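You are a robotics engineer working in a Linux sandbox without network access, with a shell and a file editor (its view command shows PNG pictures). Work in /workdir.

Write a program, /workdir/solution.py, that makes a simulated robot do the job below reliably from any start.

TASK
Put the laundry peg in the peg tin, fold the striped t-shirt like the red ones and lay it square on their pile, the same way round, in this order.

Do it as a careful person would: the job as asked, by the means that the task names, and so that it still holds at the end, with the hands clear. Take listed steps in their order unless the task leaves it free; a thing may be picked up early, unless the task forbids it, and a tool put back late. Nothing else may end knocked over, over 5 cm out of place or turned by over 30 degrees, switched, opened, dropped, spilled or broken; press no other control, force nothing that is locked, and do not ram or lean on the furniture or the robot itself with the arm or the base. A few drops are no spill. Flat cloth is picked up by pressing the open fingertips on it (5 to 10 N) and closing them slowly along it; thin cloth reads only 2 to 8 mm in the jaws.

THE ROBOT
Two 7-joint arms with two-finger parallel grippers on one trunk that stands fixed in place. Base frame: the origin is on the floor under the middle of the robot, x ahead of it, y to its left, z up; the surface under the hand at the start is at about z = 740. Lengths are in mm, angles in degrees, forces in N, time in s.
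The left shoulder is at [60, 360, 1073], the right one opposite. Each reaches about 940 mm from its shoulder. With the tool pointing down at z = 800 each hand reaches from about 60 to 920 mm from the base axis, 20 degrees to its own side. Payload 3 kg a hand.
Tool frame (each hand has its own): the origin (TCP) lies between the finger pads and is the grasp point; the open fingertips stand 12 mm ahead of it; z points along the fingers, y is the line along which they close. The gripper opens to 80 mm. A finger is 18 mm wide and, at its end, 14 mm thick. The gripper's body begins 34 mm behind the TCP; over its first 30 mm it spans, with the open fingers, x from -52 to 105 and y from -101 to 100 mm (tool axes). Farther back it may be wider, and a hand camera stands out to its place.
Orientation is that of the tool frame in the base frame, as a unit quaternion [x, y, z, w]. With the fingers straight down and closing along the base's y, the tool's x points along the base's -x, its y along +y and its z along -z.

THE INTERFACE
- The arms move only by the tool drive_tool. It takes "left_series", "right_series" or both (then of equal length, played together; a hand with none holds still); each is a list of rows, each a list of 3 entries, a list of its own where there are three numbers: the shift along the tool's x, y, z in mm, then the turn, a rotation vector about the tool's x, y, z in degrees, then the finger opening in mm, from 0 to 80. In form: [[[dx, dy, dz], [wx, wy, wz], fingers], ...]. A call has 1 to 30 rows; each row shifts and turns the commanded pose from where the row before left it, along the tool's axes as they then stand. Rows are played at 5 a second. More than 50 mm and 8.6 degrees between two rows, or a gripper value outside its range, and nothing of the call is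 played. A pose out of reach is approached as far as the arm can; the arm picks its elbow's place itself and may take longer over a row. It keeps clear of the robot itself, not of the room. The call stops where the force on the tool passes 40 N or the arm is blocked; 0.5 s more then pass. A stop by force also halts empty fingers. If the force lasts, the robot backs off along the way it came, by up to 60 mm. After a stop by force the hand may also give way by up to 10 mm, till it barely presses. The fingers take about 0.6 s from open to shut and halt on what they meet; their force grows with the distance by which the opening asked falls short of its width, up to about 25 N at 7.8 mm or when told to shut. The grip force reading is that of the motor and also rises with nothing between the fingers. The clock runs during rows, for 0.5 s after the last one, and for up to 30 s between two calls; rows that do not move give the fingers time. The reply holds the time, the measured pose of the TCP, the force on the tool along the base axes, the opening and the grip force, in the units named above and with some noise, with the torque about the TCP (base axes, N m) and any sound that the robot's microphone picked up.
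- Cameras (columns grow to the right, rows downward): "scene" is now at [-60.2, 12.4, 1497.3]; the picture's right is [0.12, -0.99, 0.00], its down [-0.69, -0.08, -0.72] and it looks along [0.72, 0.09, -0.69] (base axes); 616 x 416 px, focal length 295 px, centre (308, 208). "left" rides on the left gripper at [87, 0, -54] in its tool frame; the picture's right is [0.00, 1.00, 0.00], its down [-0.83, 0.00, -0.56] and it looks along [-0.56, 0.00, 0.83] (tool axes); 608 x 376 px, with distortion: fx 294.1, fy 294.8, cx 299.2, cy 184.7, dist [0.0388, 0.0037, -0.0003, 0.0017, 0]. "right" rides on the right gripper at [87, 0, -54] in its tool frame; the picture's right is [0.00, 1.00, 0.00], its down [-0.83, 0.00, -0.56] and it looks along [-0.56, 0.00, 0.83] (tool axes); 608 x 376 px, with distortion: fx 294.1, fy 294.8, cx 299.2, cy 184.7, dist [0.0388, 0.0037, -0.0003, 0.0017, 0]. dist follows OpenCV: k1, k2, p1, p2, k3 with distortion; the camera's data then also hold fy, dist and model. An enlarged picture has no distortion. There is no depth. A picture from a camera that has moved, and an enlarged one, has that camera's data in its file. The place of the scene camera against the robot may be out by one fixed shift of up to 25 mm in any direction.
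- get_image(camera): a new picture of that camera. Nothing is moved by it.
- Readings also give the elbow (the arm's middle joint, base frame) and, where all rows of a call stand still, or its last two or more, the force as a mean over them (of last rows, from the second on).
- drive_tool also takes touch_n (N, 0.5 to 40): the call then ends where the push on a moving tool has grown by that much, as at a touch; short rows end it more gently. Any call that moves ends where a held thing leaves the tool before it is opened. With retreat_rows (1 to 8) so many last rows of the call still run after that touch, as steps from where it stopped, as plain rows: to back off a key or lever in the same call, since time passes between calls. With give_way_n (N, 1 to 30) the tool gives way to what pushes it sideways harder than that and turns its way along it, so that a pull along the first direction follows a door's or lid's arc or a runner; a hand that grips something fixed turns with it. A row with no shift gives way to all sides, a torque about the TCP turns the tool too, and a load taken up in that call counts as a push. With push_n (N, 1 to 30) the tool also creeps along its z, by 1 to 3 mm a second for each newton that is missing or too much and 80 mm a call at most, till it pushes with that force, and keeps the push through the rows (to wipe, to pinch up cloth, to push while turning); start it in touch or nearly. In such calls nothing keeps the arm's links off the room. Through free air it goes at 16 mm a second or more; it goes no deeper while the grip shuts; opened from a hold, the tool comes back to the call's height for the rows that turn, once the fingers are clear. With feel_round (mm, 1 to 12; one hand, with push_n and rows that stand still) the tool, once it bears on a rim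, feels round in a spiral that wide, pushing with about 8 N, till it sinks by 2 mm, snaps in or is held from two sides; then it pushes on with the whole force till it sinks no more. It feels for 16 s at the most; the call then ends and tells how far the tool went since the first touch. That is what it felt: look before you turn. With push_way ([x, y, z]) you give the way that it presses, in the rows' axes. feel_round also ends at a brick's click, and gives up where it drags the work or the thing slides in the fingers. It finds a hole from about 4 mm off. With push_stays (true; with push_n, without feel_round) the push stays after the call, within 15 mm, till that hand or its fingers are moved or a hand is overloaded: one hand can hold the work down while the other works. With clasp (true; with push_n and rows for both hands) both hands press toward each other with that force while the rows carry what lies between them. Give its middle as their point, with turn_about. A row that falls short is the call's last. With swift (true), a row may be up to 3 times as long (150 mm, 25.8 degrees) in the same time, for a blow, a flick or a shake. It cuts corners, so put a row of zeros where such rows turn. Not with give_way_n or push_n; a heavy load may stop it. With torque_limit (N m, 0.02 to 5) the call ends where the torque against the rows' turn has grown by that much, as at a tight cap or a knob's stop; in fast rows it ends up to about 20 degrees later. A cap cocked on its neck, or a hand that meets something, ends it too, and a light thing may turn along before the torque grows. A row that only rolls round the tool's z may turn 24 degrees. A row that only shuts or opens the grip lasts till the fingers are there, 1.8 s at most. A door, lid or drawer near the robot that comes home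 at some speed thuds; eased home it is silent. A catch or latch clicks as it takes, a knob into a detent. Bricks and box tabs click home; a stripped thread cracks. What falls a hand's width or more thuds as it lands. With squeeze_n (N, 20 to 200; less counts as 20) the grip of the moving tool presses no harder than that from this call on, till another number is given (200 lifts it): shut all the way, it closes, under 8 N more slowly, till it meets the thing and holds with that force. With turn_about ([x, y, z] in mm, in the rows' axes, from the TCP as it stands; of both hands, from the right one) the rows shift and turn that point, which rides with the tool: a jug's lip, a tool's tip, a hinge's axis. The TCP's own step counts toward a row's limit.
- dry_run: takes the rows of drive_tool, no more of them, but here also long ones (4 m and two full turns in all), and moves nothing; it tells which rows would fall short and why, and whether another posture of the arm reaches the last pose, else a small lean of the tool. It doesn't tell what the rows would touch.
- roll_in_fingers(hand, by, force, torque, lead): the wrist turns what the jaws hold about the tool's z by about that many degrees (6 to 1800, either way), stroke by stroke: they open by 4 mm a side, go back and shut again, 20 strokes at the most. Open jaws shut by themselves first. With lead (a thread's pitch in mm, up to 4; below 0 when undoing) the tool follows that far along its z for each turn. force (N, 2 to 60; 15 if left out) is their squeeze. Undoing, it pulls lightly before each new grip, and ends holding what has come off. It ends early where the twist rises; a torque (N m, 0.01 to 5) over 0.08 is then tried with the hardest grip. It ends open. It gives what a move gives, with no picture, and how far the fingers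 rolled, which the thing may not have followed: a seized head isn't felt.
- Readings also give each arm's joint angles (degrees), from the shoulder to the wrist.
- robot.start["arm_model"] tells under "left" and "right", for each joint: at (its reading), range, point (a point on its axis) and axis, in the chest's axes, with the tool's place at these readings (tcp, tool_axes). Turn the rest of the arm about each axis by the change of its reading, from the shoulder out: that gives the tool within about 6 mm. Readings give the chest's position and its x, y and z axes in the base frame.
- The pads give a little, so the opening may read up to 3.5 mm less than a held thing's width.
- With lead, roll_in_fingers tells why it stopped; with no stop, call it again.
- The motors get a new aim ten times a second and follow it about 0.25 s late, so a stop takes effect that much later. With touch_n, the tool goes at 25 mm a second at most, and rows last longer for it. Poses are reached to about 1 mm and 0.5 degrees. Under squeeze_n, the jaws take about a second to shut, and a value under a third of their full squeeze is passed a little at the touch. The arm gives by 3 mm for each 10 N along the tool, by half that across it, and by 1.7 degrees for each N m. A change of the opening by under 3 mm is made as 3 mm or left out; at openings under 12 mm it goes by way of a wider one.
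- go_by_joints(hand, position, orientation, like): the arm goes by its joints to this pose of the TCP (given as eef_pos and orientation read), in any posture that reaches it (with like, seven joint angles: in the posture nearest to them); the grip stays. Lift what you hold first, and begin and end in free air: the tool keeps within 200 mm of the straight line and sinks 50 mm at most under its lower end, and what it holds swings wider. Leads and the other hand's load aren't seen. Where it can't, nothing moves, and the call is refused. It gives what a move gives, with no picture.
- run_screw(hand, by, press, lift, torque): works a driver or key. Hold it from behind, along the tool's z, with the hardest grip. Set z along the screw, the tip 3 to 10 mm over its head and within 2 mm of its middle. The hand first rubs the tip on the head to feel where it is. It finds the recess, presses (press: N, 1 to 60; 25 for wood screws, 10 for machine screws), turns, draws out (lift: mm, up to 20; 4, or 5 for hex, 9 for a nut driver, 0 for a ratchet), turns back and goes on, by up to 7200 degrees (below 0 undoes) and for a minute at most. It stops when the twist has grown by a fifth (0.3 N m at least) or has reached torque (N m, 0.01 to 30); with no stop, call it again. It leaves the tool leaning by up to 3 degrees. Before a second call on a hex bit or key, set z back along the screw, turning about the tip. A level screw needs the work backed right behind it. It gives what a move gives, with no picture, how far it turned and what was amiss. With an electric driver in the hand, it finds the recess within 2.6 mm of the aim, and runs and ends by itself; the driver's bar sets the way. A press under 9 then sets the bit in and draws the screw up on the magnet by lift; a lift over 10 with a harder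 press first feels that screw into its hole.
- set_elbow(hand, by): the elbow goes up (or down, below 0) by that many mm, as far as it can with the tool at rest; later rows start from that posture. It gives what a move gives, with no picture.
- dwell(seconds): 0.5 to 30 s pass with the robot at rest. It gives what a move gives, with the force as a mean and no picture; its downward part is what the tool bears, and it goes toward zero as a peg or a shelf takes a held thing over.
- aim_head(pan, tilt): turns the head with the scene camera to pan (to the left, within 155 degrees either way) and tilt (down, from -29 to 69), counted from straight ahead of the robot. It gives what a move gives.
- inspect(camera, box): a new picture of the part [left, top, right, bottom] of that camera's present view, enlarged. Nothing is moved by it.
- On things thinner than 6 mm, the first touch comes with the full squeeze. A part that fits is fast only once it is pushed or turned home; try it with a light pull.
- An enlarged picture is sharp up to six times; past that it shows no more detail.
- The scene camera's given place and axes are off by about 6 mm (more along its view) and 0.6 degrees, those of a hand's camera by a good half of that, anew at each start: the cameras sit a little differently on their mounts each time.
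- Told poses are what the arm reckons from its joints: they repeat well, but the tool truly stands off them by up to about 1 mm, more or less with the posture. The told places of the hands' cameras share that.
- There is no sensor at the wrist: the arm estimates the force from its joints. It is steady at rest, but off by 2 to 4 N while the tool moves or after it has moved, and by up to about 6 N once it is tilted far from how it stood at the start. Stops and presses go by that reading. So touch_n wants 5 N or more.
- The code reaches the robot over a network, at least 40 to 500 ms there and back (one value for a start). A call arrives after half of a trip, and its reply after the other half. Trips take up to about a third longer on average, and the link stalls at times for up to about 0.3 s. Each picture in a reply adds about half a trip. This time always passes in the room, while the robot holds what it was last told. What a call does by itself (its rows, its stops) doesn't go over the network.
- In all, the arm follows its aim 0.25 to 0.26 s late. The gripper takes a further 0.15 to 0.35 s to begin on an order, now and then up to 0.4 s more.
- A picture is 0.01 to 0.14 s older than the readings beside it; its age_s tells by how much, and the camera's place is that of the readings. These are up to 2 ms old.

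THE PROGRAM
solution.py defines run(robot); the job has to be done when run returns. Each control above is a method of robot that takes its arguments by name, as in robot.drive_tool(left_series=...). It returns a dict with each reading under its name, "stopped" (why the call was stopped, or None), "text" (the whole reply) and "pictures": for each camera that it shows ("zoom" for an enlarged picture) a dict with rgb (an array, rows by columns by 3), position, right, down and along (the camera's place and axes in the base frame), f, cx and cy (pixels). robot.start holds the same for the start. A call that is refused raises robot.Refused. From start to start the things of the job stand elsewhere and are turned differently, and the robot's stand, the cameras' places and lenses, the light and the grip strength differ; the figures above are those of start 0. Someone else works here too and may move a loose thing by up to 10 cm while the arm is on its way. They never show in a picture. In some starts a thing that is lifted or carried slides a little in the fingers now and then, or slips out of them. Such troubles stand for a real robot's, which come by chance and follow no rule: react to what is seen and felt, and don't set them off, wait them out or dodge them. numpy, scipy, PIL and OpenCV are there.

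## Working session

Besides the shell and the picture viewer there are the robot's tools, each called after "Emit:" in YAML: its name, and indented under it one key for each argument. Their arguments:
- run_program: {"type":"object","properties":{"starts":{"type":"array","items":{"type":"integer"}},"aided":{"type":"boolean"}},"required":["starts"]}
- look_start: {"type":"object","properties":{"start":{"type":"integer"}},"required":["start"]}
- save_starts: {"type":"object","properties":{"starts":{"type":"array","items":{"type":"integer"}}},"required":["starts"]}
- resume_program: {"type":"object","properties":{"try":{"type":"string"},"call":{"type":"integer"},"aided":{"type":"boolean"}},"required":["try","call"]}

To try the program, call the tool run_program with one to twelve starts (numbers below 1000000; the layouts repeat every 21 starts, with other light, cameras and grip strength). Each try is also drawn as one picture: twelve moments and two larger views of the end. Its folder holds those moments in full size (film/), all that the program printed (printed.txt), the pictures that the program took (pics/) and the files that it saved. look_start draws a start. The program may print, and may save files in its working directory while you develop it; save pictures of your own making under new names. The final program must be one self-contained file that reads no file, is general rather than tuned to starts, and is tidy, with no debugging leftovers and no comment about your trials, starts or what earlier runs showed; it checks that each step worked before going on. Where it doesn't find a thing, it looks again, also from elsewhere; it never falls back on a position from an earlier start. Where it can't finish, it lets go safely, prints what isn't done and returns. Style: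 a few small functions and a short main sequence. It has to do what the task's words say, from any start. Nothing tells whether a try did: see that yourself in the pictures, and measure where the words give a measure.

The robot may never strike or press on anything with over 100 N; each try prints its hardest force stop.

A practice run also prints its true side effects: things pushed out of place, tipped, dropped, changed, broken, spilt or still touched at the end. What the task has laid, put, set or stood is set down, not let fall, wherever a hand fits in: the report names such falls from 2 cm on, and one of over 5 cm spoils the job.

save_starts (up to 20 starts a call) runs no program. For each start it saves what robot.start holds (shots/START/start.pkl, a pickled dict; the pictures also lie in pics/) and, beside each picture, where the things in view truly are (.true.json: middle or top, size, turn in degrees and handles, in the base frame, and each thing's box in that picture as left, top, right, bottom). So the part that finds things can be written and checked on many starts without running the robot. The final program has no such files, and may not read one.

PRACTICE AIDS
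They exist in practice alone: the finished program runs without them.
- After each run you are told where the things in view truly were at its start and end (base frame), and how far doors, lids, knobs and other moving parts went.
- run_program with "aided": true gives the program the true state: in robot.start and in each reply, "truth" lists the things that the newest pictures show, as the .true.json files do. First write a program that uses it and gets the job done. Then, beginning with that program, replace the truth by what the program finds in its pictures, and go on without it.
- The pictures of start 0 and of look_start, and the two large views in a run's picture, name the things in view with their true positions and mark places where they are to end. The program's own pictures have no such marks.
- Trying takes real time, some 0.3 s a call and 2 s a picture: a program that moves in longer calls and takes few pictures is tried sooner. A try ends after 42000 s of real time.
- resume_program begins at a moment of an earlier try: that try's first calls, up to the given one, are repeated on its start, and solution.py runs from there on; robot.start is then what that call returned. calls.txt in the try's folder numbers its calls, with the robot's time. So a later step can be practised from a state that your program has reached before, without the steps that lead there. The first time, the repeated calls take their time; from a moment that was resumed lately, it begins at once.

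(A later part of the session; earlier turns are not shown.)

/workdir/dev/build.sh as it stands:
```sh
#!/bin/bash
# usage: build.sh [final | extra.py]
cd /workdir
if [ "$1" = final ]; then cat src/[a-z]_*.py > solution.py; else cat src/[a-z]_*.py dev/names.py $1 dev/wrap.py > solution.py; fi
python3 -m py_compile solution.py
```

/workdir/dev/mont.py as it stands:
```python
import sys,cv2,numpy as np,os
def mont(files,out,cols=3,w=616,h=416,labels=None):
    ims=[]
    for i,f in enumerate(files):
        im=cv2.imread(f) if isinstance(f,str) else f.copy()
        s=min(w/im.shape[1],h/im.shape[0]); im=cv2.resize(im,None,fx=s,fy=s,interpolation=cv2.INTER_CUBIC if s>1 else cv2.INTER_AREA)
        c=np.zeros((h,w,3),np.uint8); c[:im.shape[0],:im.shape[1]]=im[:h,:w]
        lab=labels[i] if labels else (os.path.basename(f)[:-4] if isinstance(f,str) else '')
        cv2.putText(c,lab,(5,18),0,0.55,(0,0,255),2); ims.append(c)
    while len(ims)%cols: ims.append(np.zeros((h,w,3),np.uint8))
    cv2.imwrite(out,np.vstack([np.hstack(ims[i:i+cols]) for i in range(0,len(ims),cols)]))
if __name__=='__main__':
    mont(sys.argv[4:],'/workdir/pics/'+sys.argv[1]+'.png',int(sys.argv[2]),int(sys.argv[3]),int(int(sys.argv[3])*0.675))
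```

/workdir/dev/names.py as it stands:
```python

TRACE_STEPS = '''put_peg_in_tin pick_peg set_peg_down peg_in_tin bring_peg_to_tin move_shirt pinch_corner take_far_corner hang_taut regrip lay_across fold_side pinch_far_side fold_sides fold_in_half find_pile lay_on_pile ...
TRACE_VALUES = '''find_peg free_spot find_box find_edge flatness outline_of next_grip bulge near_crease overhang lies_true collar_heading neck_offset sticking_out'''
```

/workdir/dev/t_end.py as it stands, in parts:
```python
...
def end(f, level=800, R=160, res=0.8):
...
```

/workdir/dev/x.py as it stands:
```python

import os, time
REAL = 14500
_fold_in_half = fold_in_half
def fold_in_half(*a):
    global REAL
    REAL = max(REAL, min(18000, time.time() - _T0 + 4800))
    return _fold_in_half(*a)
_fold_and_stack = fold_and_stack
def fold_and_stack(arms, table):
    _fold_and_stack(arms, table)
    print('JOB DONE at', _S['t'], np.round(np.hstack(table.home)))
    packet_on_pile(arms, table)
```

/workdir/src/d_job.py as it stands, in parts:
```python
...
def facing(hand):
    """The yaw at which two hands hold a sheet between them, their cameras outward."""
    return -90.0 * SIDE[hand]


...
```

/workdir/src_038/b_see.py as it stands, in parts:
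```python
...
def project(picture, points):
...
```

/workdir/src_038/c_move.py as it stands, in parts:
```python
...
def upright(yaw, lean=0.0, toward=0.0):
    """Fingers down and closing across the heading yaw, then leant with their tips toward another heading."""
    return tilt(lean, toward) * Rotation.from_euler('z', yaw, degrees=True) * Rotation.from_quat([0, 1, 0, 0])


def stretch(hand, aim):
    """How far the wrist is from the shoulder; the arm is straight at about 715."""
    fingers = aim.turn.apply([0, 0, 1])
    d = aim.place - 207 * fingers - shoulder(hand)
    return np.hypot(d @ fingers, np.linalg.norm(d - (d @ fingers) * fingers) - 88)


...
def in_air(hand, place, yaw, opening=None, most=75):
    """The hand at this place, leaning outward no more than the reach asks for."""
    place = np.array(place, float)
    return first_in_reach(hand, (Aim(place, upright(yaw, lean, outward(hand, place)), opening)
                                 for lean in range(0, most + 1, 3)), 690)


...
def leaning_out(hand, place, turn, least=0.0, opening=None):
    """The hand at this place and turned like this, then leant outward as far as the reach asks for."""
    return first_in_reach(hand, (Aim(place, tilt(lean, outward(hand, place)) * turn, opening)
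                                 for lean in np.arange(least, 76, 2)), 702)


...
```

```bash
cd /workdir; ls runs/039_start224; cut -c1-220 runs/039_start224/log.txt | grep -v "swift\|push_n" | head -70
```

```text
calls.txt
film
film.png
log.txt
pics
printed.txt
solution.py
v01_fold_in_half.pkl
v01_fold_in_half.png
v02_lay_on_pile.pkl
v02_lay_on_pile.png
v03_find_pile.pkl
v03_find_pile.png
v04_find_pile.pkl
v04_find_pile.png
v05_lay_on_pile.pkl
v05_lay_on_pile.png
v06_packet_on_pile.pkl
v06_packet_on_pile.png
> fold_side . Lie([616.0, -247.8],90.0) {l:(174.45,353),r:(130.50,14)} 1
  #2 t173.5 r2547 L[643,106,780] F[2,0,0] w3.0 g26 q[22,38,0,115,-21,15,-48] R[657,-234,767] F[-2,2,2] w2.3 g26 q[0,38,8,119,-36,12,-49] 
  #3 t175.6 r2585 L[609,105,879] F[1,0,-1] w20.1 g0 q[21,22,3,124,-19,22,-49] R[622,-233,866] F[-1,3,2] w20.1 g0 q[-7,21,17,130,-29,18,-55] 
> fold_in_half . .
    view v01_fold_in_half
  < outline_of ([614.2, -33.8],431.57,192.00,90.00)
  < bulge 12.00
  > pinch_right_end . . [..] ([614.2, -33.8],431.57,192.00,90.00) right <function side_by_side at 0x7f811cf8c5e0> 30 13
  < pinch_right_end {r:[693.2, -222.0],l:[543.2, -216.0]}
  #10 t193.7 r2778 L[538,138,774] F[1,0,0] w3.4 g26 q[7,39,5,139,-37,-33,25] R[687,146,776] F[-3,2,0] w3.4 g26 q[40,69,-2,55,3,49,34] 
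  #11 t195.7 r2813 L[538,171,873] F[1,-1,-1] w20.5 g0 q[-19,25,28,151,-29,-33,11] R[688,180,873] F[-2,1,1] w20.5 g0 q[42,61,-2,55,2,52,36] 
> lay_on_pile . .
    view v02_lay_on_pile
  < outline_of ([621.3, 86.1],216.99,200.74,96.71)
  < bulge 8.41
  > find_pile . .
      view v03_find_pile
    < find_box ([761.7, -454.1],224.57,183.47,9.46)
  < find_pile ([765.9, -453.4],229.00,189.00,9.46)
  > draw_pile . . [636.6, -240.0]
    > slide . Aim([765.9, -453.4, 752.0]) Aim([636.6, -240.0, 752.0])
      #20 t211.3 r2873 R[637,-239,888] F[-1,0,-2] w80.2 g0 q[22,22,-10,119,5,40,-1] 
      SHORT right 10 1 [640.8, -242.2, 897.0] 
    > find_pile . .
        view v04_find_pile
      < find_box ([633.6, -242.8],223.25,182.48,9.46)
    < find_pile ([638.4, -242.0],229.00,189.00,9.46)
    view v05_lay_on_pile
  > carry_to_pile . . [..]
    < outline_of ([611.9, 83.0],208.86,191.00,94.76)
    > pinch_right_end . . [..] ([611.9, 83.0],208.86,191.00,94.76) left <function carry_to_pile.<locals>.<lambda> at 0x7f81313a3c40> 26 19
    < pinch_right_end {l:[693.5, 9.9],r:[544.0, -2.2]}
    #29 t231.8 r3099 L[749,-151,1001] F[2,1,0] w4.9 g26 q[34,55,12,54,-43,53,-18] R[778,-300,1003] F[-5,2,1] w6.1 g26 q[-17,26,22,103,32,31,-130] 
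    #30 t235.0 r3176 L[535,-188,812] F[3,1,1] w4.9 g26 q[38,49,16,88,-46,43,4] R[564,-336,812] F[-1,2,2] w6.1 g26 q[-33,25,35,138,57,12,-163] 
    #31 t237.2 r3212 L[504,-195,923] F[1,0,0] w25.8 g0 q[28,42,30,86,-22,59,-16] R[534,-341,924] F[-2,1,1] w25.8 g0 q[-30,4,28,138,24,46,-122] 
> packet_on_pile . .
    view v06_packet_on_pile
< packet_on_pile [..]
< outline_of ([635.3, -239.7],218.54,199.07,9.29)
< overhang 8.17
< bulge 4.52
< sticking_out (1,43.28,98.97,89.10)
```

```bash
cd /workdir; python3 dev/t_last.py 'runs/039_start224' ; cp pics/end.png pics/e1.png; python3 - <<'E'
import sys; sys.path.insert(0,'dev')
from mont import *
import glob
F=sorted(glob.glob('runs/039_start224/film/*'))
print(F)
e=cv2.imread('pics/e1.png')[:, :500]
mont([e,'runs/039_start224/v01_fold_in_half.png','runs/039_start224/v05_lay_on_pile.png']+F[-3:],'pics/m.png',3,600,500)
E
```

```text
['runs/039_start224/film/00_0s.png', 'runs/039_start224/film/01_17s.png', 'runs/039_start224/film/02_34s.png', 'runs/039_start224/film/03_45s.png', 'runs/039_start224/film/04_65s.png', 'runs/039_start224/film/05_83s.png', 'runs/039_start224/film/06_104s.png', 'runs/039_start224/film/07_128s.png', 'runs/039_start224/film/08_154s.png', 'runs/039_start224/film/09_170s.png', 'runs/039_start224/film/10_205s.png', 'runs/039_start224/film/11_242s.png']
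```

View /workdir/pics/m.png

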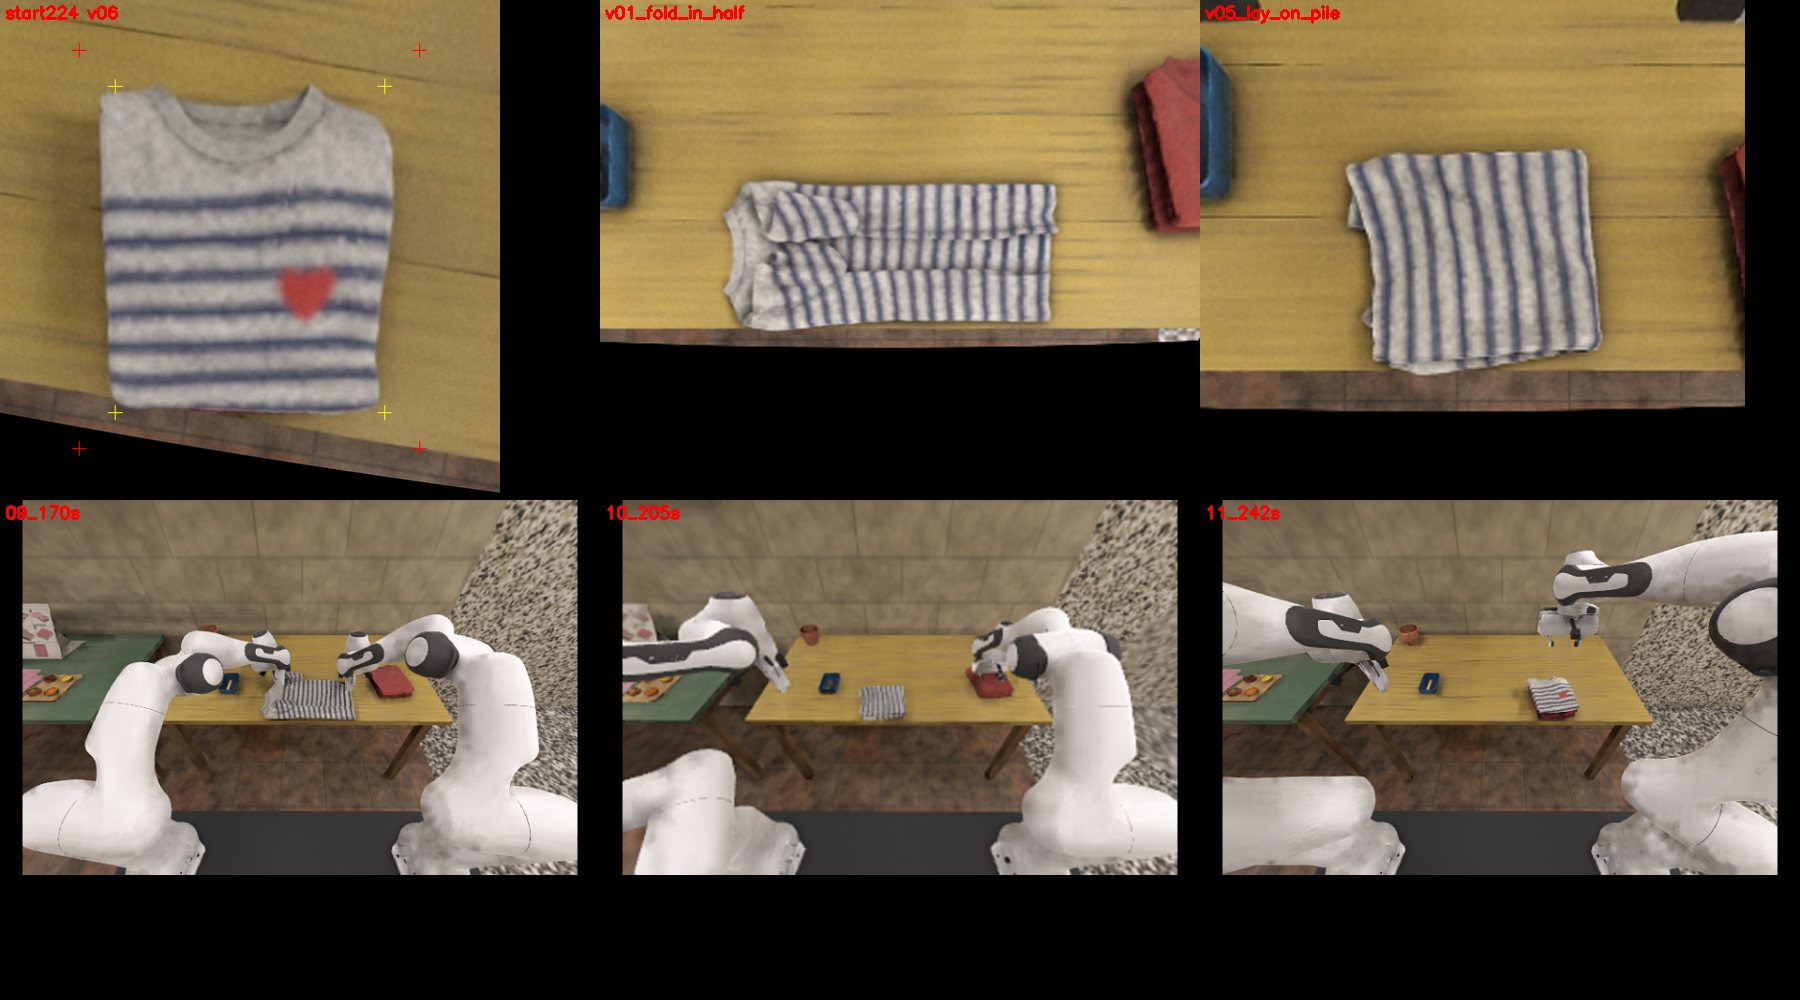

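```bash
cd /workdir; dev/build.sh dev/x.py; for n in 0 5 8; do timeout 170 python3 dev/fake.py $n 2>&1 | tail -3; done; dev/build.sh final; rm -rf src_040; cp -r src src_040; wc -l solution.py; grep -n "open(\|pickle\|truth\|imwrite\|import " solution.py; python3 -m pyflakes solution.py 2>/dev/null; grep -n "def regrip" -A24 solution.py; grep -n "def square_up" -A14 solution.py
```

```text
JOB DONE at 280.0 [ 765. -340.  229.  189.   15.]
sim time 283.6
{'fold_in_half': (698, 758), 'push_pile': (553, 760)}
JOB DONE at 285.5 [ 790. -535.  229.  189.   33.]
sim time 288.9
{'fold_side': (684, 758), 'pinch_far_side': (700, 756), 'fold_in_half': (699, 758), 'push_pile': (564, 760)}
JOB DONE at 285.7 [ 782. -579.  229.  189.   33.]
sim time 289.1
{'pinch_far_side': (700, 756), 'push_pile': (576, 760)}
1304 solution.py
7:from collections import namedtuple
9:import cv2
10:import numpy as np
11:from scipy.spatial.transform import Rotation
904:def regrip(arms, table, hang, keeper, place, out):
905-    """Lay the hanging part on the table, trailing toward the robot, and move one hand to this place on it."""
906-    hand, span = OTHER[keeper], hang.span - 25
907-    x = min(table.edge + max(hang.depth, place[1] + 30), *(farthest_x(h, table.middle + SIDE[h] * span / 2, 860) for h in SIDE))
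908-    start, end = sheet(table, x - hang.depth - 25, hang.depth + 25, span), sheet(table, x, 85, span)
909-    arms.carry({h: [start[h], end[h]] for h in SIDE})
910-    rise(arms, [hand], 60)
911-    expected = np.array([x + 45 - place[1], table.middle + span * (0.5 - place[0] / hang.span)])
912-    if np.linalg.norm(expected - end[keeper].place[:2]) < 250:          # the keeper's wrist makes room
913-        arms.carry({keeper: leaning_out(keeper, end[keeper].place, upright(facing(keeper), 20, facing(keeper)))})
914-    view = look_at(arms, hand, (table.edge + 110, expected[1]), 340, TABLE + 5, facing(hand), half=(190, 260))
915-    spot = farthest_tip(view.points(view.shirt(view.x > table.edge)), -out[::-1], 34, expected)
916-    spot[0] = max(spot[0], table.edge + 22)
917-    try:
918-        pinch_at(arms, table, hand, spot, heading(arms.now(keeper).place[:2] - spot))
919-    except Slip:                        # from the same hold it would come to the same miss again
920-        rise(arms, [keeper], 60)
921-        raise
922-
923-
924-def change_grip(arms, table, hang):
925-    """Move one hand to a better place on the shirt, or just give up the older grip if none is in sight."""
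926-    choice = next_grip(hang) if hang.misfit < MISFIT else None
927-    if choice:
928-        regrip(arms, table, hang, *choice)
1255:def square_up(arms, table):
1256-    """Tuck in what sticks out at the folded shirt's sides. Returns whether it then lies square on the pile."""
1257-    lie = Lie(table.pile.centre, table.pile.angle)
1258-    points, before = packet_on_pile(arms, table), {1: 48, -1: 48}
1259-    for _ in range(4):
1260-        side, row, edge, line = sticking_out(lie.own(points))
1261-        if not 11 < edge - line < before[side] - 3:
1262-            break
1263-        tuck_in(arms, lie, side, row, edge, line)
1264-        points, before[side] = packet_on_pile(arms, table), edge - line
1265-    packet = outline_of(points, lie.angle)
1266-    return overhang(packet, table.pile) < 26 and bulge(points, packet) < 15
1267-
1268-
1269-def covers_pile(arms, table):
```

```bash
cd /workdir; cat > dev/t_lean.py <<'E'
import sys; sys.path.insert(0,'/workdir')
src=''.join(open('/workdir/src/'+f).read() for f in ('a_head.py','b_see.py','c_move.py','d_job.py'))
exec(src)
for keeper,p in (('right',[758,-249,825]),('right',[784,-244,825]),('left',[782,158,825]),('left',[766,39,825]),('left',[827,224,825]),('right',[825,-180,825])):
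    p=np.array(p,float); a=leaning_out(keeper,p,upright(facing(keeper),20,facing(keeper))); b=in_air(keeper,p,facing(keeper))
    corners=np.array([[x,y,z] for x in(-52,105) for y in(-101,100) for z in(-34,-64)])
    print(keeper,p,'fingers',a.turn.apply([0,0,1]).round(2),'was',b.turn.apply([0,0,1]).round(2),'stretch',round(stretch(keeper,a)),'lowest',round((p+a.turn.apply(corners))[:,2].min()-740))
E
python3 dev/t_lean.py
```

```text
right [ 758. -249.  825.] fingers [-0.    0.34 -0.94] was [ 0.  0. -1.] stretch 614 lowest 81
right [ 784. -244.  825.] fingers [-0.    0.34 -0.94] was [ 0.  0. -1.] stretch 640 lowest 81
left [782. 158. 825.] fingers [ 0.   -0.34 -0.94] was [ 0.  0. -1.] stretch 649 lowest 81
left [766.  39. 825.] fingers [ 0.   -0.34 -0.94] was [ 0.  0. -1.] stretch 665 lowest 81
left [827. 224. 825.] fingers [ 0.   -0.34 -0.94] was [ 0.05 -0.01 -1.  ] stretch 684 lowest 81
right [ 825. -180.  825.] fingers [-0.    0.34 -0.94] was [ 0.05  0.01 -1.  ] stretch 687 lowest 81
```

Emit:
run_program:
  starts: [234,235,238,239,241,242,243,246,247,248,250,251]

```text
start 234: the program ran to its end; ended at 656 s after 284 calls; force stops 0; side effects: none; picture: runs/040_start234/film.png
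truly, at the start (base frame, mm): laundry peg middle [604.0, -82.0, 748.0], turned 130.0 degrees; tin top [740.0, 350.0, 744.0], turned 0.0 degrees; striped t-shirt middle [737.0, 79.0, 762.0], its own corners (two of the hem, then the upper outer ends) [[695.0, 44.0, 743.0], [740.0, 86.0, 742.0], [785.0, 28.0, 741.0], [665.0, 179.0, 742.0]], the middle of its top edge [773.0, 125.0, 742.0], 22% lying open; peg tin middle [740.0, 350.0, 757.0], turned 0.0 degrees; folded red t-shirt middle [869.0, -389.0, 771.0], turned -118.0 degrees
truly, at the end (base frame, mm): laundry peg middle [737.0, 344.0, 752.0], turned 179.0 degrees; tin top [740.0, 350.0, 744.0], turned 0.0 degrees; striped t-shirt middle [854.0, -398.0, 798.0], its own corners (two of the hem, then the upper outer ends) [[930.0, -358.0, 783.0], [872.0, -467.0, 791.0], [927.0, -415.0, 798.0], [919.0, -370.0, 789.0]], the middle of its top edge [977.0, -428.0, 784.0], 28% lying open
peg: it slipped out of the fingers

start 235: the program ran to its end; ended at 346 s after 173 calls; force stops 0; side effects: none; picture: runs/040_start235/film.png
truly, at the start (base frame, mm): laundry peg middle [663.0, -196.0, 748.0], turned -82.0 degrees; tin top [740.0, 350.0, 744.0], turned 0.0 degrees; striped t-shirt middle [689.0, 45.0, 762.0], its own corners (two of the hem, then the upper outer ends) [[636.0, 30.0, 743.0], [694.0, 50.0, 742.0], [711.0, -22.0, 741.0], [664.0, 165.0, 742.0]], the middle of its top edge [740.0, 72.0, 742.0], 22% lying open; peg tin middle [740.0, 350.0, 757.0], turned 0.0 degrees; folded red t-shirt middle [688.0, -373.0, 771.0], turned -90.0 degrees; folded red t-shirt middle [686.0, -371.0, 750.0], turned -92.0 degrees
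truly, at the end (base frame, mm): laundry peg middle [721.0, 348.0, 752.0], turned -1.0 degrees; tin top [740.0, 350.0, 744.0], turned 0.0 degrees; striped t-shirt middle [694.0, -370.0, 798.0], its own corners (two of the hem, then the upper outer ends) [[755.0, -282.0, 789.0], [747.0, -441.0, 789.0], [766.0, -370.0, 791.0], [767.0, -293.0, 798.0]], the middle of its top edge [817.0, -366.0, 773.0], 30% lying open

start 238: the program ran to its end; ended at 322 s after 160 calls; force stops 0; side effects: none; picture: runs/040_start238/film.png
truly, at the start (base frame, mm): laundry peg middle [664.0, -202.0, 748.0], turned -179.0 degrees; tin top [740.0, 350.0, 744.0], turned 0.0 degrees; striped t-shirt middle [735.0, 8.0, 762.0], its own corners (two of the hem, then the upper outer ends) [[693.0, -28.0, 743.0], [737.0, 15.0, 742.0], [784.0, -41.0, 741.0], [659.0, 106.0, 741.0]], the middle of its top edge [768.0, 55.0, 742.0], 22% lying open; folded red t-shirt middle [741.0, -358.0, 771.0], turned -84.0 degrees; folded red t-shirt middle [741.0, -352.0, 750.0], turned -87.0 degrees; peg tin middle [740.0, 350.0, 757.0], turned 0.0 degrees
truly, at the end (base frame, mm): laundry peg middle [722.0, 351.0, 752.0], turned 180.0 degrees; tin top [740.0, 350.0, 744.0], turned 0.0 degrees; striped t-shirt middle [726.0, -371.0, 797.0], its own corners (two of the hem, then the upper outer ends) [[752.0, -290.0, 791.0], [750.0, -407.0, 787.0], [799.0, -370.0, 805.0], [782.0, -288.0, 793.0]], the middle of its top edge [869.0, -346.0, 778.0], 30% lying open

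start 239: the program ran to its end; ended at 985 s after 386 calls; force stops 0; side effects: none; picture: runs/040_start239/film.png
truly, at the start (base frame, mm): laundry peg middle [830.0, -319.0, 748.0], turned -166.0 degrees; tin top [740.0, 150.0, 744.0], turned 0.0 degrees; striped t-shirt middle [753.0, -155.0, 762.0], its own corners (two of the hem, then the upper outer ends) [[704.0, -182.0, 743.0], [756.0, -149.0, 742.0], [790.0, -214.0, 741.0], [699.0, -44.0, 742.0]], the middle of its top edge [795.0, -116.0, 742.0], 22% lying open; peg tin middle [740.0, 150.0, 757.0], turned 0.0 degrees; folded red t-shirt middle [774.0, -601.0, 771.0], turned -56.0 degrees; folded red t-shirt middle [769.0, -602.0, 750.0], turned -59.0 degrees
truly, at the end (base frame, mm): laundry peg middle [726.0, 143.0, 752.0], turned 0.0 degrees; tin top [740.0, 149.0, 744.0], turned 0.0 degrees; striped t-shirt middle [757.0, -599.0, 797.0], its own corners (two of the hem, then the upper outer ends) [[747.0, -511.0, 787.0], [831.0, -612.0, 789.0], [767.0, -578.0, 804.0], [756.0, -495.0, 772.0]], the middle of its top edge [867.0, -527.0, 779.0], 29% lying open

start 241: the program ran to its end; ended at 409 s after 174 calls; force stops 0; side effects: none; picture: runs/040_start241/film.png
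truly, at the start (base frame, mm): laundry peg middle [578.0, -136.0, 748.0], turned 104.0 degrees; tin top [740.0, 300.0, 744.0], turned 0.0 degrees; striped t-shirt middle [762.0, -1.0, 762.0], its own corners (two of the hem, then the upper outer ends) [[725.0, -42.0, 743.0], [763.0, 6.0, 742.0], [817.0, -44.0, 741.0], [675.0, 87.0, 742.0]], the middle of its top edge [790.0, 50.0, 742.0], 22% lying open; peg tin middle [740.0, 300.0, 757.0], turned 0.0 degrees; folded red t-shirt middle [842.0, -395.0, 771.0], turned -92.0 degrees; folded red t-shirt middle [841.0, -394.0, 750.0], turned -95.0 degrees
truly, at the end (base frame, mm): laundry peg middle [721.0, 301.0, 752.0], turned -180.0 degrees; tin top [740.0, 300.0, 744.0], turned 0.0 degrees; striped t-shirt middle [845.0, -405.0, 796.0], its own corners (two of the hem, then the upper outer ends) [[909.0, -342.0, 784.0], [886.0, -488.0, 797.0], [928.0, -443.0, 796.0], [912.0, -344.0, 790.0]], the middle of its top edge [966.0, -377.0, 775.0], 28% lying open

start 242: the program ran to its end; ended at 669 s after 303 calls; force stops 0; side effects: none; picture: runs/040_start242/film.png
truly, at the start (base frame, mm): laundry peg middle [726.0, -218.0, 748.0], turned 22.0 degrees; tin top [740.0, 350.0, 744.0], turned 0.0 degrees; striped t-shirt middle [686.0, 9.0, 762.0], its own corners (two of the hem, then the upper outer ends) [[643.0, -27.0, 743.0], [688.0, 16.0, 742.0], [734.0, -41.0, 741.0], [612.0, 108.0, 742.0]], the middle of its top edge [720.0, 56.0, 742.0], 22% lying open; peg tin middle [740.0, 350.0, 757.0], turned 0.0 degrees
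truly, at the end (base frame, mm): laundry peg middle [711.0, 352.0, 769.0], turned 179.0 degrees; tin top [740.0, 350.0, 744.0], turned 0.0 degrees; striped t-shirt middle [749.0, -407.0, 795.0], its own corners (two of the hem, then the upper outer ends) [[814.0, -382.0, 787.0], [779.0, -454.0, 788.0], [815.0, -471.0, 791.0], [823.0, -362.0, 799.0]], the middle of its top edge [872.0, -446.0, 776.0], 29% lying open
peg: it slipped out of the fingers

start 243: the program ran to its end; ended at 1131 s after 462 calls; force stops 0; side effects: none; picture: runs/040_start243/film.png
truly, at the start (base frame, mm): laundry peg middle [746.0, -308.0, 748.0], turned -165.0 degrees; tin top [740.0, 150.0, 744.0], turned 0.0 degrees; striped t-shirt middle [685.0, -160.0, 762.0], its own corners (two of the hem, then the upper outer ends) [[635.0, -182.0, 743.0], [690.0, -154.0, 742.0], [717.0, -222.0, 741.0], [644.0, -44.0, 742.0]], the middle of its top edge [732.0, -125.0, 742.0], 22% lying open; peg tin middle [740.0, 150.0, 757.0], turned 0.0 degrees
truly, at the end (base frame, mm): laundry peg middle [695.0, 153.0, 752.0], turned 0.0 degrees; tin top [713.0, 156.0, 744.0], turned -1.0 degrees; striped t-shirt middle [613.0, -103.0, 749.0], its own corners (two of the hem, then the upper outer ends) [[579.0, -323.0, 773.0], [638.0, -245.0, 766.0], [675.0, -42.0, 771.0], [516.0, 16.0, 760.0]], the middle of its top edge [612.0, 84.0, 742.0], 51% lying open
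shirt: the fingers took no cloth
shirt: the shirt does not come to lie flat
Not done: the shirt does not lie neatly folded on the pile

start 246: the program ran to its end; ended at 730 s after 297 calls; force stops 0; side effects: none; picture: runs/040_start246/film.png
truly, at the start (base frame, mm): laundry peg middle [836.0, -243.0, 748.0], turned 15.0 degrees; tin top [740.0, 300.0, 744.0], turned 0.0 degrees; striped t-shirt middle [737.0, -70.0, 762.0], its own corners (two of the hem, then the upper outer ends) [[698.0, -109.0, 743.0], [739.0, -63.0, 742.0], [789.0, -117.0, 741.0], [657.0, 23.0, 742.0]], the middle of its top edge [768.0, -22.0, 742.0], 22% lying open; peg tin middle [740.0, 300.0, 757.0], turned 0.0 degrees
truly, at the end (base frame, mm): laundry peg middle [734.0, 297.0, 752.0], turned -3.0 degrees; tin top [740.0, 300.0, 744.0], turned 0.0 degrees; striped t-shirt middle [789.0, -465.0, 796.0], its own corners (two of the hem, then the upper outer ends) [[826.0, -380.0, 787.0], [858.0, -509.0, 791.0], [858.0, -445.0, 795.0], [844.0, -407.0, 788.0]], the middle of its top edge [916.0, -433.0, 781.0], 30% lying open

start 247: the program ran to its end; ended at 885 s after 405 calls; force stops 0; side effects: yd pile was pushed out of place; picture: runs/040_start247/film.png
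truly, at the start (base frame, mm): laundry peg middle [616.0, -137.0, 748.0], turned 106.0 degrees; tin top [740.0, 350.0, 744.0], turned 0.0 degrees; striped t-shirt middle [692.0, 27.0, 762.0], its own corners (two of the hem, then the upper outer ends) [[641.0, 4.0, 743.0], [696.0, 33.0, 742.0], [724.0, -35.0, 741.0], [648.0, 142.0, 742.0]], the middle of its top edge [738.0, 62.0, 742.0], 22% lying open; peg tin middle [740.0, 350.0, 757.0], turned 0.0 degrees; folded red t-shirt middle [777.0, -353.0, 771.0], turned -76.0 degrees
truly, at the end (base frame, mm): laundry peg middle [722.0, 346.0, 752.0], turned 0.0 degrees; tin top [740.0, 350.0, 744.0], turned 0.0 degrees; striped t-shirt middle [645.0, -19.0, 760.0], its own corners (two of the hem, then the upper outer ends) [[611.0, 67.0, 745.0], [601.0, -48.0, 761.0], [611.0, -18.0, 752.0], [640.0, 43.0, 749.0]], the middle of its top edge [558.0, 21.0, 742.0], 22% lying open
peg: it slipped out of the fingers
peg: it slipped out of the fingers
peg: it slipped out of the fingers
shirt: stopped in row 1 (left hand): the arm was blocked (arm near the other arm); the commanded pose is now the measured one
shirt: stopped in row 1 (left hand): the arm was blocked (arm near the other arm); the commanded pose is now the measured one
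Not done: the pile is not back in its place

start 248: the program ran to its end; ended at 870 s after 374 calls; force stops 0; side effects: none; picture: runs/040_start248/film.png
truly, at the start (base frame, mm): laundry peg middle [765.0, -309.0, 748.0], turned 48.0 degrees; tin top [740.0, 250.0, 744.0], turned 0.0 degrees; striped t-shirt middle [777.0, -111.0, 762.0], its own corners (two of the hem, then the upper outer ends) [[726.0, -132.0, 743.0], [782.0, -106.0, 742.0], [807.0, -175.0, 741.0], [738.0, 5.0, 742.0]], the middle of its top edge [825.0, -78.0, 742.0], 22% lying open; peg tin middle [740.0, 250.0, 757.0], turned 0.0 degrees; folded red t-shirt middle [784.0, -502.0, 771.0], turned -118.0 degrees; folded red t-shirt middle [782.0, -493.0, 750.0], turned -121.0 degrees
truly, at the end (base frame, mm): laundry peg middle [721.0, 245.0, 752.0], turned 180.0 degrees; tin top [740.0, 250.0, 744.0], turned 0.0 degrees; striped t-shirt middle [774.0, -523.0, 792.0], its own corners (two of the hem, then the upper outer ends) [[882.0, -483.0, 793.0], [783.0, -616.0, 765.0], [836.0, -554.0, 787.0], [869.0, -484.0, 801.0]], the middle of its top edge [874.0, -582.0, 765.0], 29% lying open

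start 250: the program ran to its end; ended at 337 s after 163 calls; force stops 0; side effects: none; picture: runs/040_start250/film.png
truly, at the start (base frame, mm): laundry peg middle [657.0, -74.0, 748.0], turned 5.0 degrees; tin top [740.0, 400.0, 744.0], turned 0.0 degrees; striped t-shirt middle [781.0, 111.0, 762.0], its own corners (two of the hem, then the upper outer ends) [[728.0, 96.0, 743.0], [786.0, 116.0, 742.0], [804.0, 45.0, 741.0], [755.0, 232.0, 742.0]], the middle of its top edge [832.0, 139.0, 742.0], 22% lying open; peg tin middle [740.0, 400.0, 757.0], turned 0.0 degrees; folded red t-shirt middle [712.0, -268.0, 771.0], turned -89.0 degrees; folded red t-shirt middle [711.0, -266.0, 750.0], turned -92.0 degrees
truly, at the end (base frame, mm): laundry peg middle [721.0, 397.0, 752.0], turned 0.0 degrees; tin top [740.0, 400.0, 744.0], turned 0.0 degrees; striped t-shirt middle [700.0, -283.0, 795.0], its own corners (two of the hem, then the upper outer ends) [[762.0, -212.0, 795.0], [754.0, -362.0, 781.0], [791.0, -290.0, 783.0], [755.0, -217.0, 801.0]], the middle of its top edge [831.0, -273.0, 779.0], 31% lying open

start 251: the program ran to its end; ended at 286 s after 136 calls; force stops 0; side effects: none; picture: runs/040_start251/film.png
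truly, at the start (base frame, mm): laundry peg middle [577.0, -176.0, 748.0], turned 148.0 degrees; tin top [740.0, 250.0, 744.0], turned 0.0 degrees; striped t-shirt middle [798.0, -119.0, 762.0], its own corners (two of the hem, then the upper outer ends) [[749.0, -144.0, 743.0], [802.0, -112.0, 742.0], [834.0, -179.0, 741.0], [749.0, -6.0, 742.0]], the middle of its top edge [842.0, -81.0, 742.0], 22% lying open; peg tin middle [740.0, 250.0, 757.0], turned 0.0 degrees; folded red t-shirt middle [725.0, -482.0, 771.0], turned -110.0 degrees; folded red t-shirt middle [723.0, -475.0, 750.0], turned -112.0 degrees
truly, at the end (base frame, mm): laundry peg middle [723.0, 248.0, 752.0], turned 180.0 degrees; tin top [740.0, 250.0, 744.0], turned 0.0 degrees; striped t-shirt middle [719.0, -489.0, 798.0], its own corners (two of the hem, then the upper outer ends) [[807.0, -451.0, 797.0], [766.0, -557.0, 796.0], [770.0, -506.0, 807.0], [781.0, -467.0, 804.0]], the middle of its top edge [832.0, -517.0, 783.0], 29% lying open
```

```bash
cd /workdir; for s in 234 235 238 239 241 242 243 246 247 248 250 251; do echo $s $(ls runs/040_start$s/pics/*.png | wc -l) $(ls runs/040_start$s/pics/*.png | tail -2); done; ls runs/040_start247; cat runs/040_start247/pics/$(ls runs/040_start247/pics | grep json | tail -1); head -20 runs/040_start247/calls.txt; cat dev/t_end.py | head -30
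```

```text
234 60 runs/040_start234/pics/318_right.png runs/040_start234/pics/330_right.png
235 39 runs/040_start235/pics/194_right.png runs/040_start235/pics/207_right.png
238 37 runs/040_start238/pics/180_right.png runs/040_start238/pics/194_right.png
239 81 runs/040_start239/pics/428_right.png runs/040_start239/pics/440_right.png
241 39 runs/040_start241/pics/196_right.png runs/040_start241/pics/210_right.png
242 65 runs/040_start242/pics/336_right.png runs/040_start242/pics/348_right.png
243 96 runs/040_start243/pics/509_right.png runs/040_start243/pics/516_right.png
246 64 runs/040_start246/pics/332_right.png runs/040_start246/pics/344_right.png
247 80 runs/040_start247/pics/452_right.png runs/040_start247/pics/458_right.png
248 78 runs/040_start248/pics/416_right.png runs/040_start248/pics/424_right.png
250 37 runs/040_start250/pics/183_right.png runs/040_start250/pics/195_right.png
251 32 runs/040_start251/pics/153_right.png runs/040_start251/pics/166_right.png
calls.txt
film
film.png
pics
printed.txt
solution.py
{"position": [655.5, -225.8, 1137.5], "right": [0.0039, 1.0, -0.0019], "down": [0.923, -0.0029, 0.385], "along": [0.385, -0.0032, -0.923], "f": 294.1, "cx": 299.2, "cy": 184.7, "fy": 294.8, "dist": [0.0388, 0.0037, -0.0003, 0.0017, 0], "model": "radial", "age_s": 0.045}1 2.0 s drive_tool
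2 3.3 s aim_head
3 3.7 s get_image
4 4.0 s inspect
5 6.6 s drive_tool
6 6.9 s get_image
7 9.3 s drive_tool
8 9.6 s inspect
9 12.5 s drive_tool
10 12.7 s get_image
11 14.2 s drive_tool
12 14.4 s get_image
13 16.2 s drive_tool
14 18.1 s drive_tool
15 20.0 s drive_tool
16 21.8 s drive_tool
17 24.4 s drive_tool
18 26.1 s drive_tool
19 26.4 s inspect
20 29.0 s drive_tool
import sys,glob,pickle,numpy as np,cv2
sys.path.insert(0,'/workdir/dev'); from mont import mont
G={}; exec(''.join(open(f'/workdir/src/{n}.py').read() for n in ('a_head','b_see','c_move','d_job')),G); globals().update(G)
def end(f, level=800, R=160, res=0.8):
    pic,a,k,truth=pickle.load(open(f,'rb'))
    reds=sorted([t for t in truth or [] if t['name'].startswith('folded')],key=lambda t:-t['centre'][2])
    if reds: c,ang=np.array(reds[0]['centre'][:2]),wrap(reds[0]['yaw']+90,180)
    else: c,ang=(np.array(a[0])+a[1])/2,0
    L=Lie(c,ang); v,u=np.meshgrid(np.arange(R,-R,-res),np.arange(-R,R,res),indexing='ij')
    P=L.place(np.stack([u,v],-1)); col,row=project(pic,np.dstack([P,np.full(u.shape,level)]))
    im=cv2.remap(pic['rgb'],col.astype(np.float32),row.astype(np.float32),cv2.INTER_CUBIC)[...,::-1].copy()
    px=lambda u,v:(int((u+R)/res),int((R-v)/res))
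    for g,colr in((0,(0,255,255)),(25,(0,0,255))):
        for su in(-1,1):
            for sv in(-1,1): cv2.drawMarker(im,px(su*(94.5+g),sv*(114.5+g)),colr,cv2.MARKER_CROSS,14,1)
    for t in truth or []:
        if t['name'].startswith('striped'):
            cv2.circle(im,px(*L.own(t['neck'][:2])),3,(0,255,0),-1)
    return im
if __name__=='__main__':
    k=int(sys.argv[2]); fs=[sorted(glob.glob(d+'/*packet_on_pile.pkl'))[k] for d in sorted(glob.glob(sys.argv[1])) if glob.glob(d+'/*packet_on_pile.pkl')]
    mont([end(f) for f in fs],'/workdir/pics/end.png',4,400,400,[f.split('/')[1][4:]+' '+f.split('/')[2][:3] for f in fs])
```

```bash
cd /workdir; cat > dev/t_fin.py <<'E'
import sys,glob,json; sys.path.insert(0,'/workdir/dev')
from t_end import *
def load(f):
    p={k:(np.array(v) if isinstance(v,list) else v) for k,v in json.load(open(f[:-4]+'.json')).items()}
    p['rgb']=cv2.imread(f)[...,::-1].copy(); return p
def centre_of(p,level):
    ray=-0.40*0+p['along']+0.21*p['down']
    return (p['position']+ray*(level-p['position'][2])/ray[2])[:2]
def flat(p,c,R=190,level=790,res=0.7):
    x,y=np.meshgrid(np.arange(c[0]+R,c[0]-R,-res),np.arange(c[1]+R,c[1]-R,-res),indexing='ij')
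    col,row=project(p,np.dstack([x,y,np.full(x.shape,level)]))
    return cv2.remap(p['rgb'],col.astype(np.float32),row.astype(np.float32),cv2.INTER_CUBIC)[...,::-1].copy()
if __name__=='__main__':
    ims,labs=[],[]
    for d in sorted(glob.glob(sys.argv[1])):
        f=sorted(glob.glob(d+'/pics/*right.png'))[-1]; p=load(f)
        ims.append(flat(p,centre_of(p,790))); labs.append(d[-3:]+' '+f.split('/')[-1][:3])
    mont(ims,'/workdir/pics/end.png',4,480,480,labs)
E
python3 dev/t_fin.py 'runs/040_*'
```

```text
(no output)
```

View /workdir/pics/end.png

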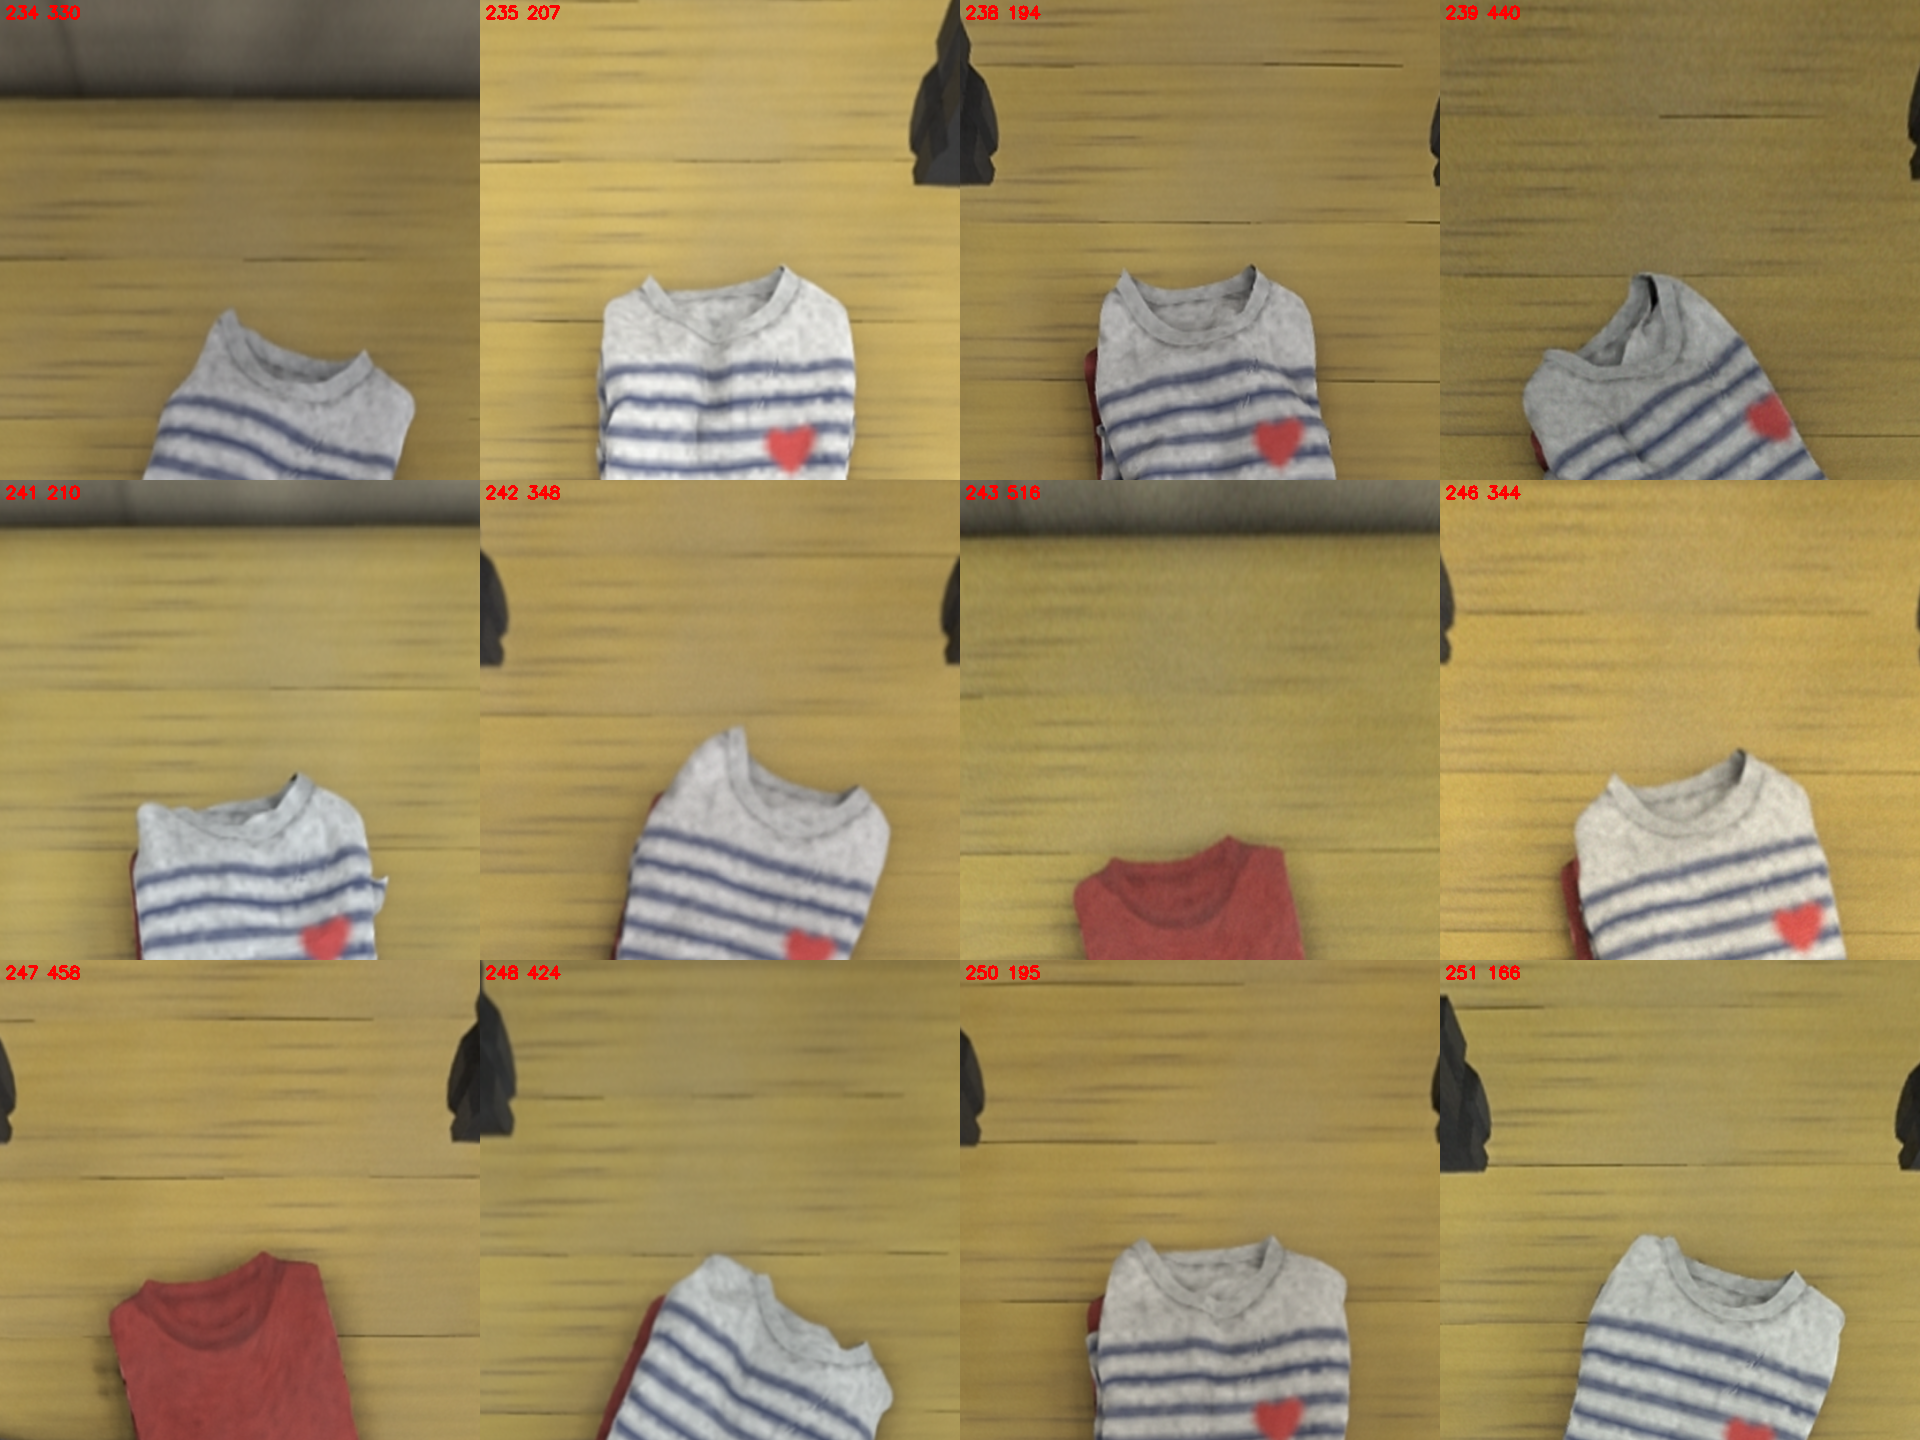

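```bash
cd /workdir; sed -i "s/ray=-0.40\*0+p\['along'\]+0.21\*p\['down'\]/ray=p['along']-0.19*p['down']/" dev/t_fin.py; python3 dev/t_fin.py 'runs/040_*'
```

```text
(no output)
```

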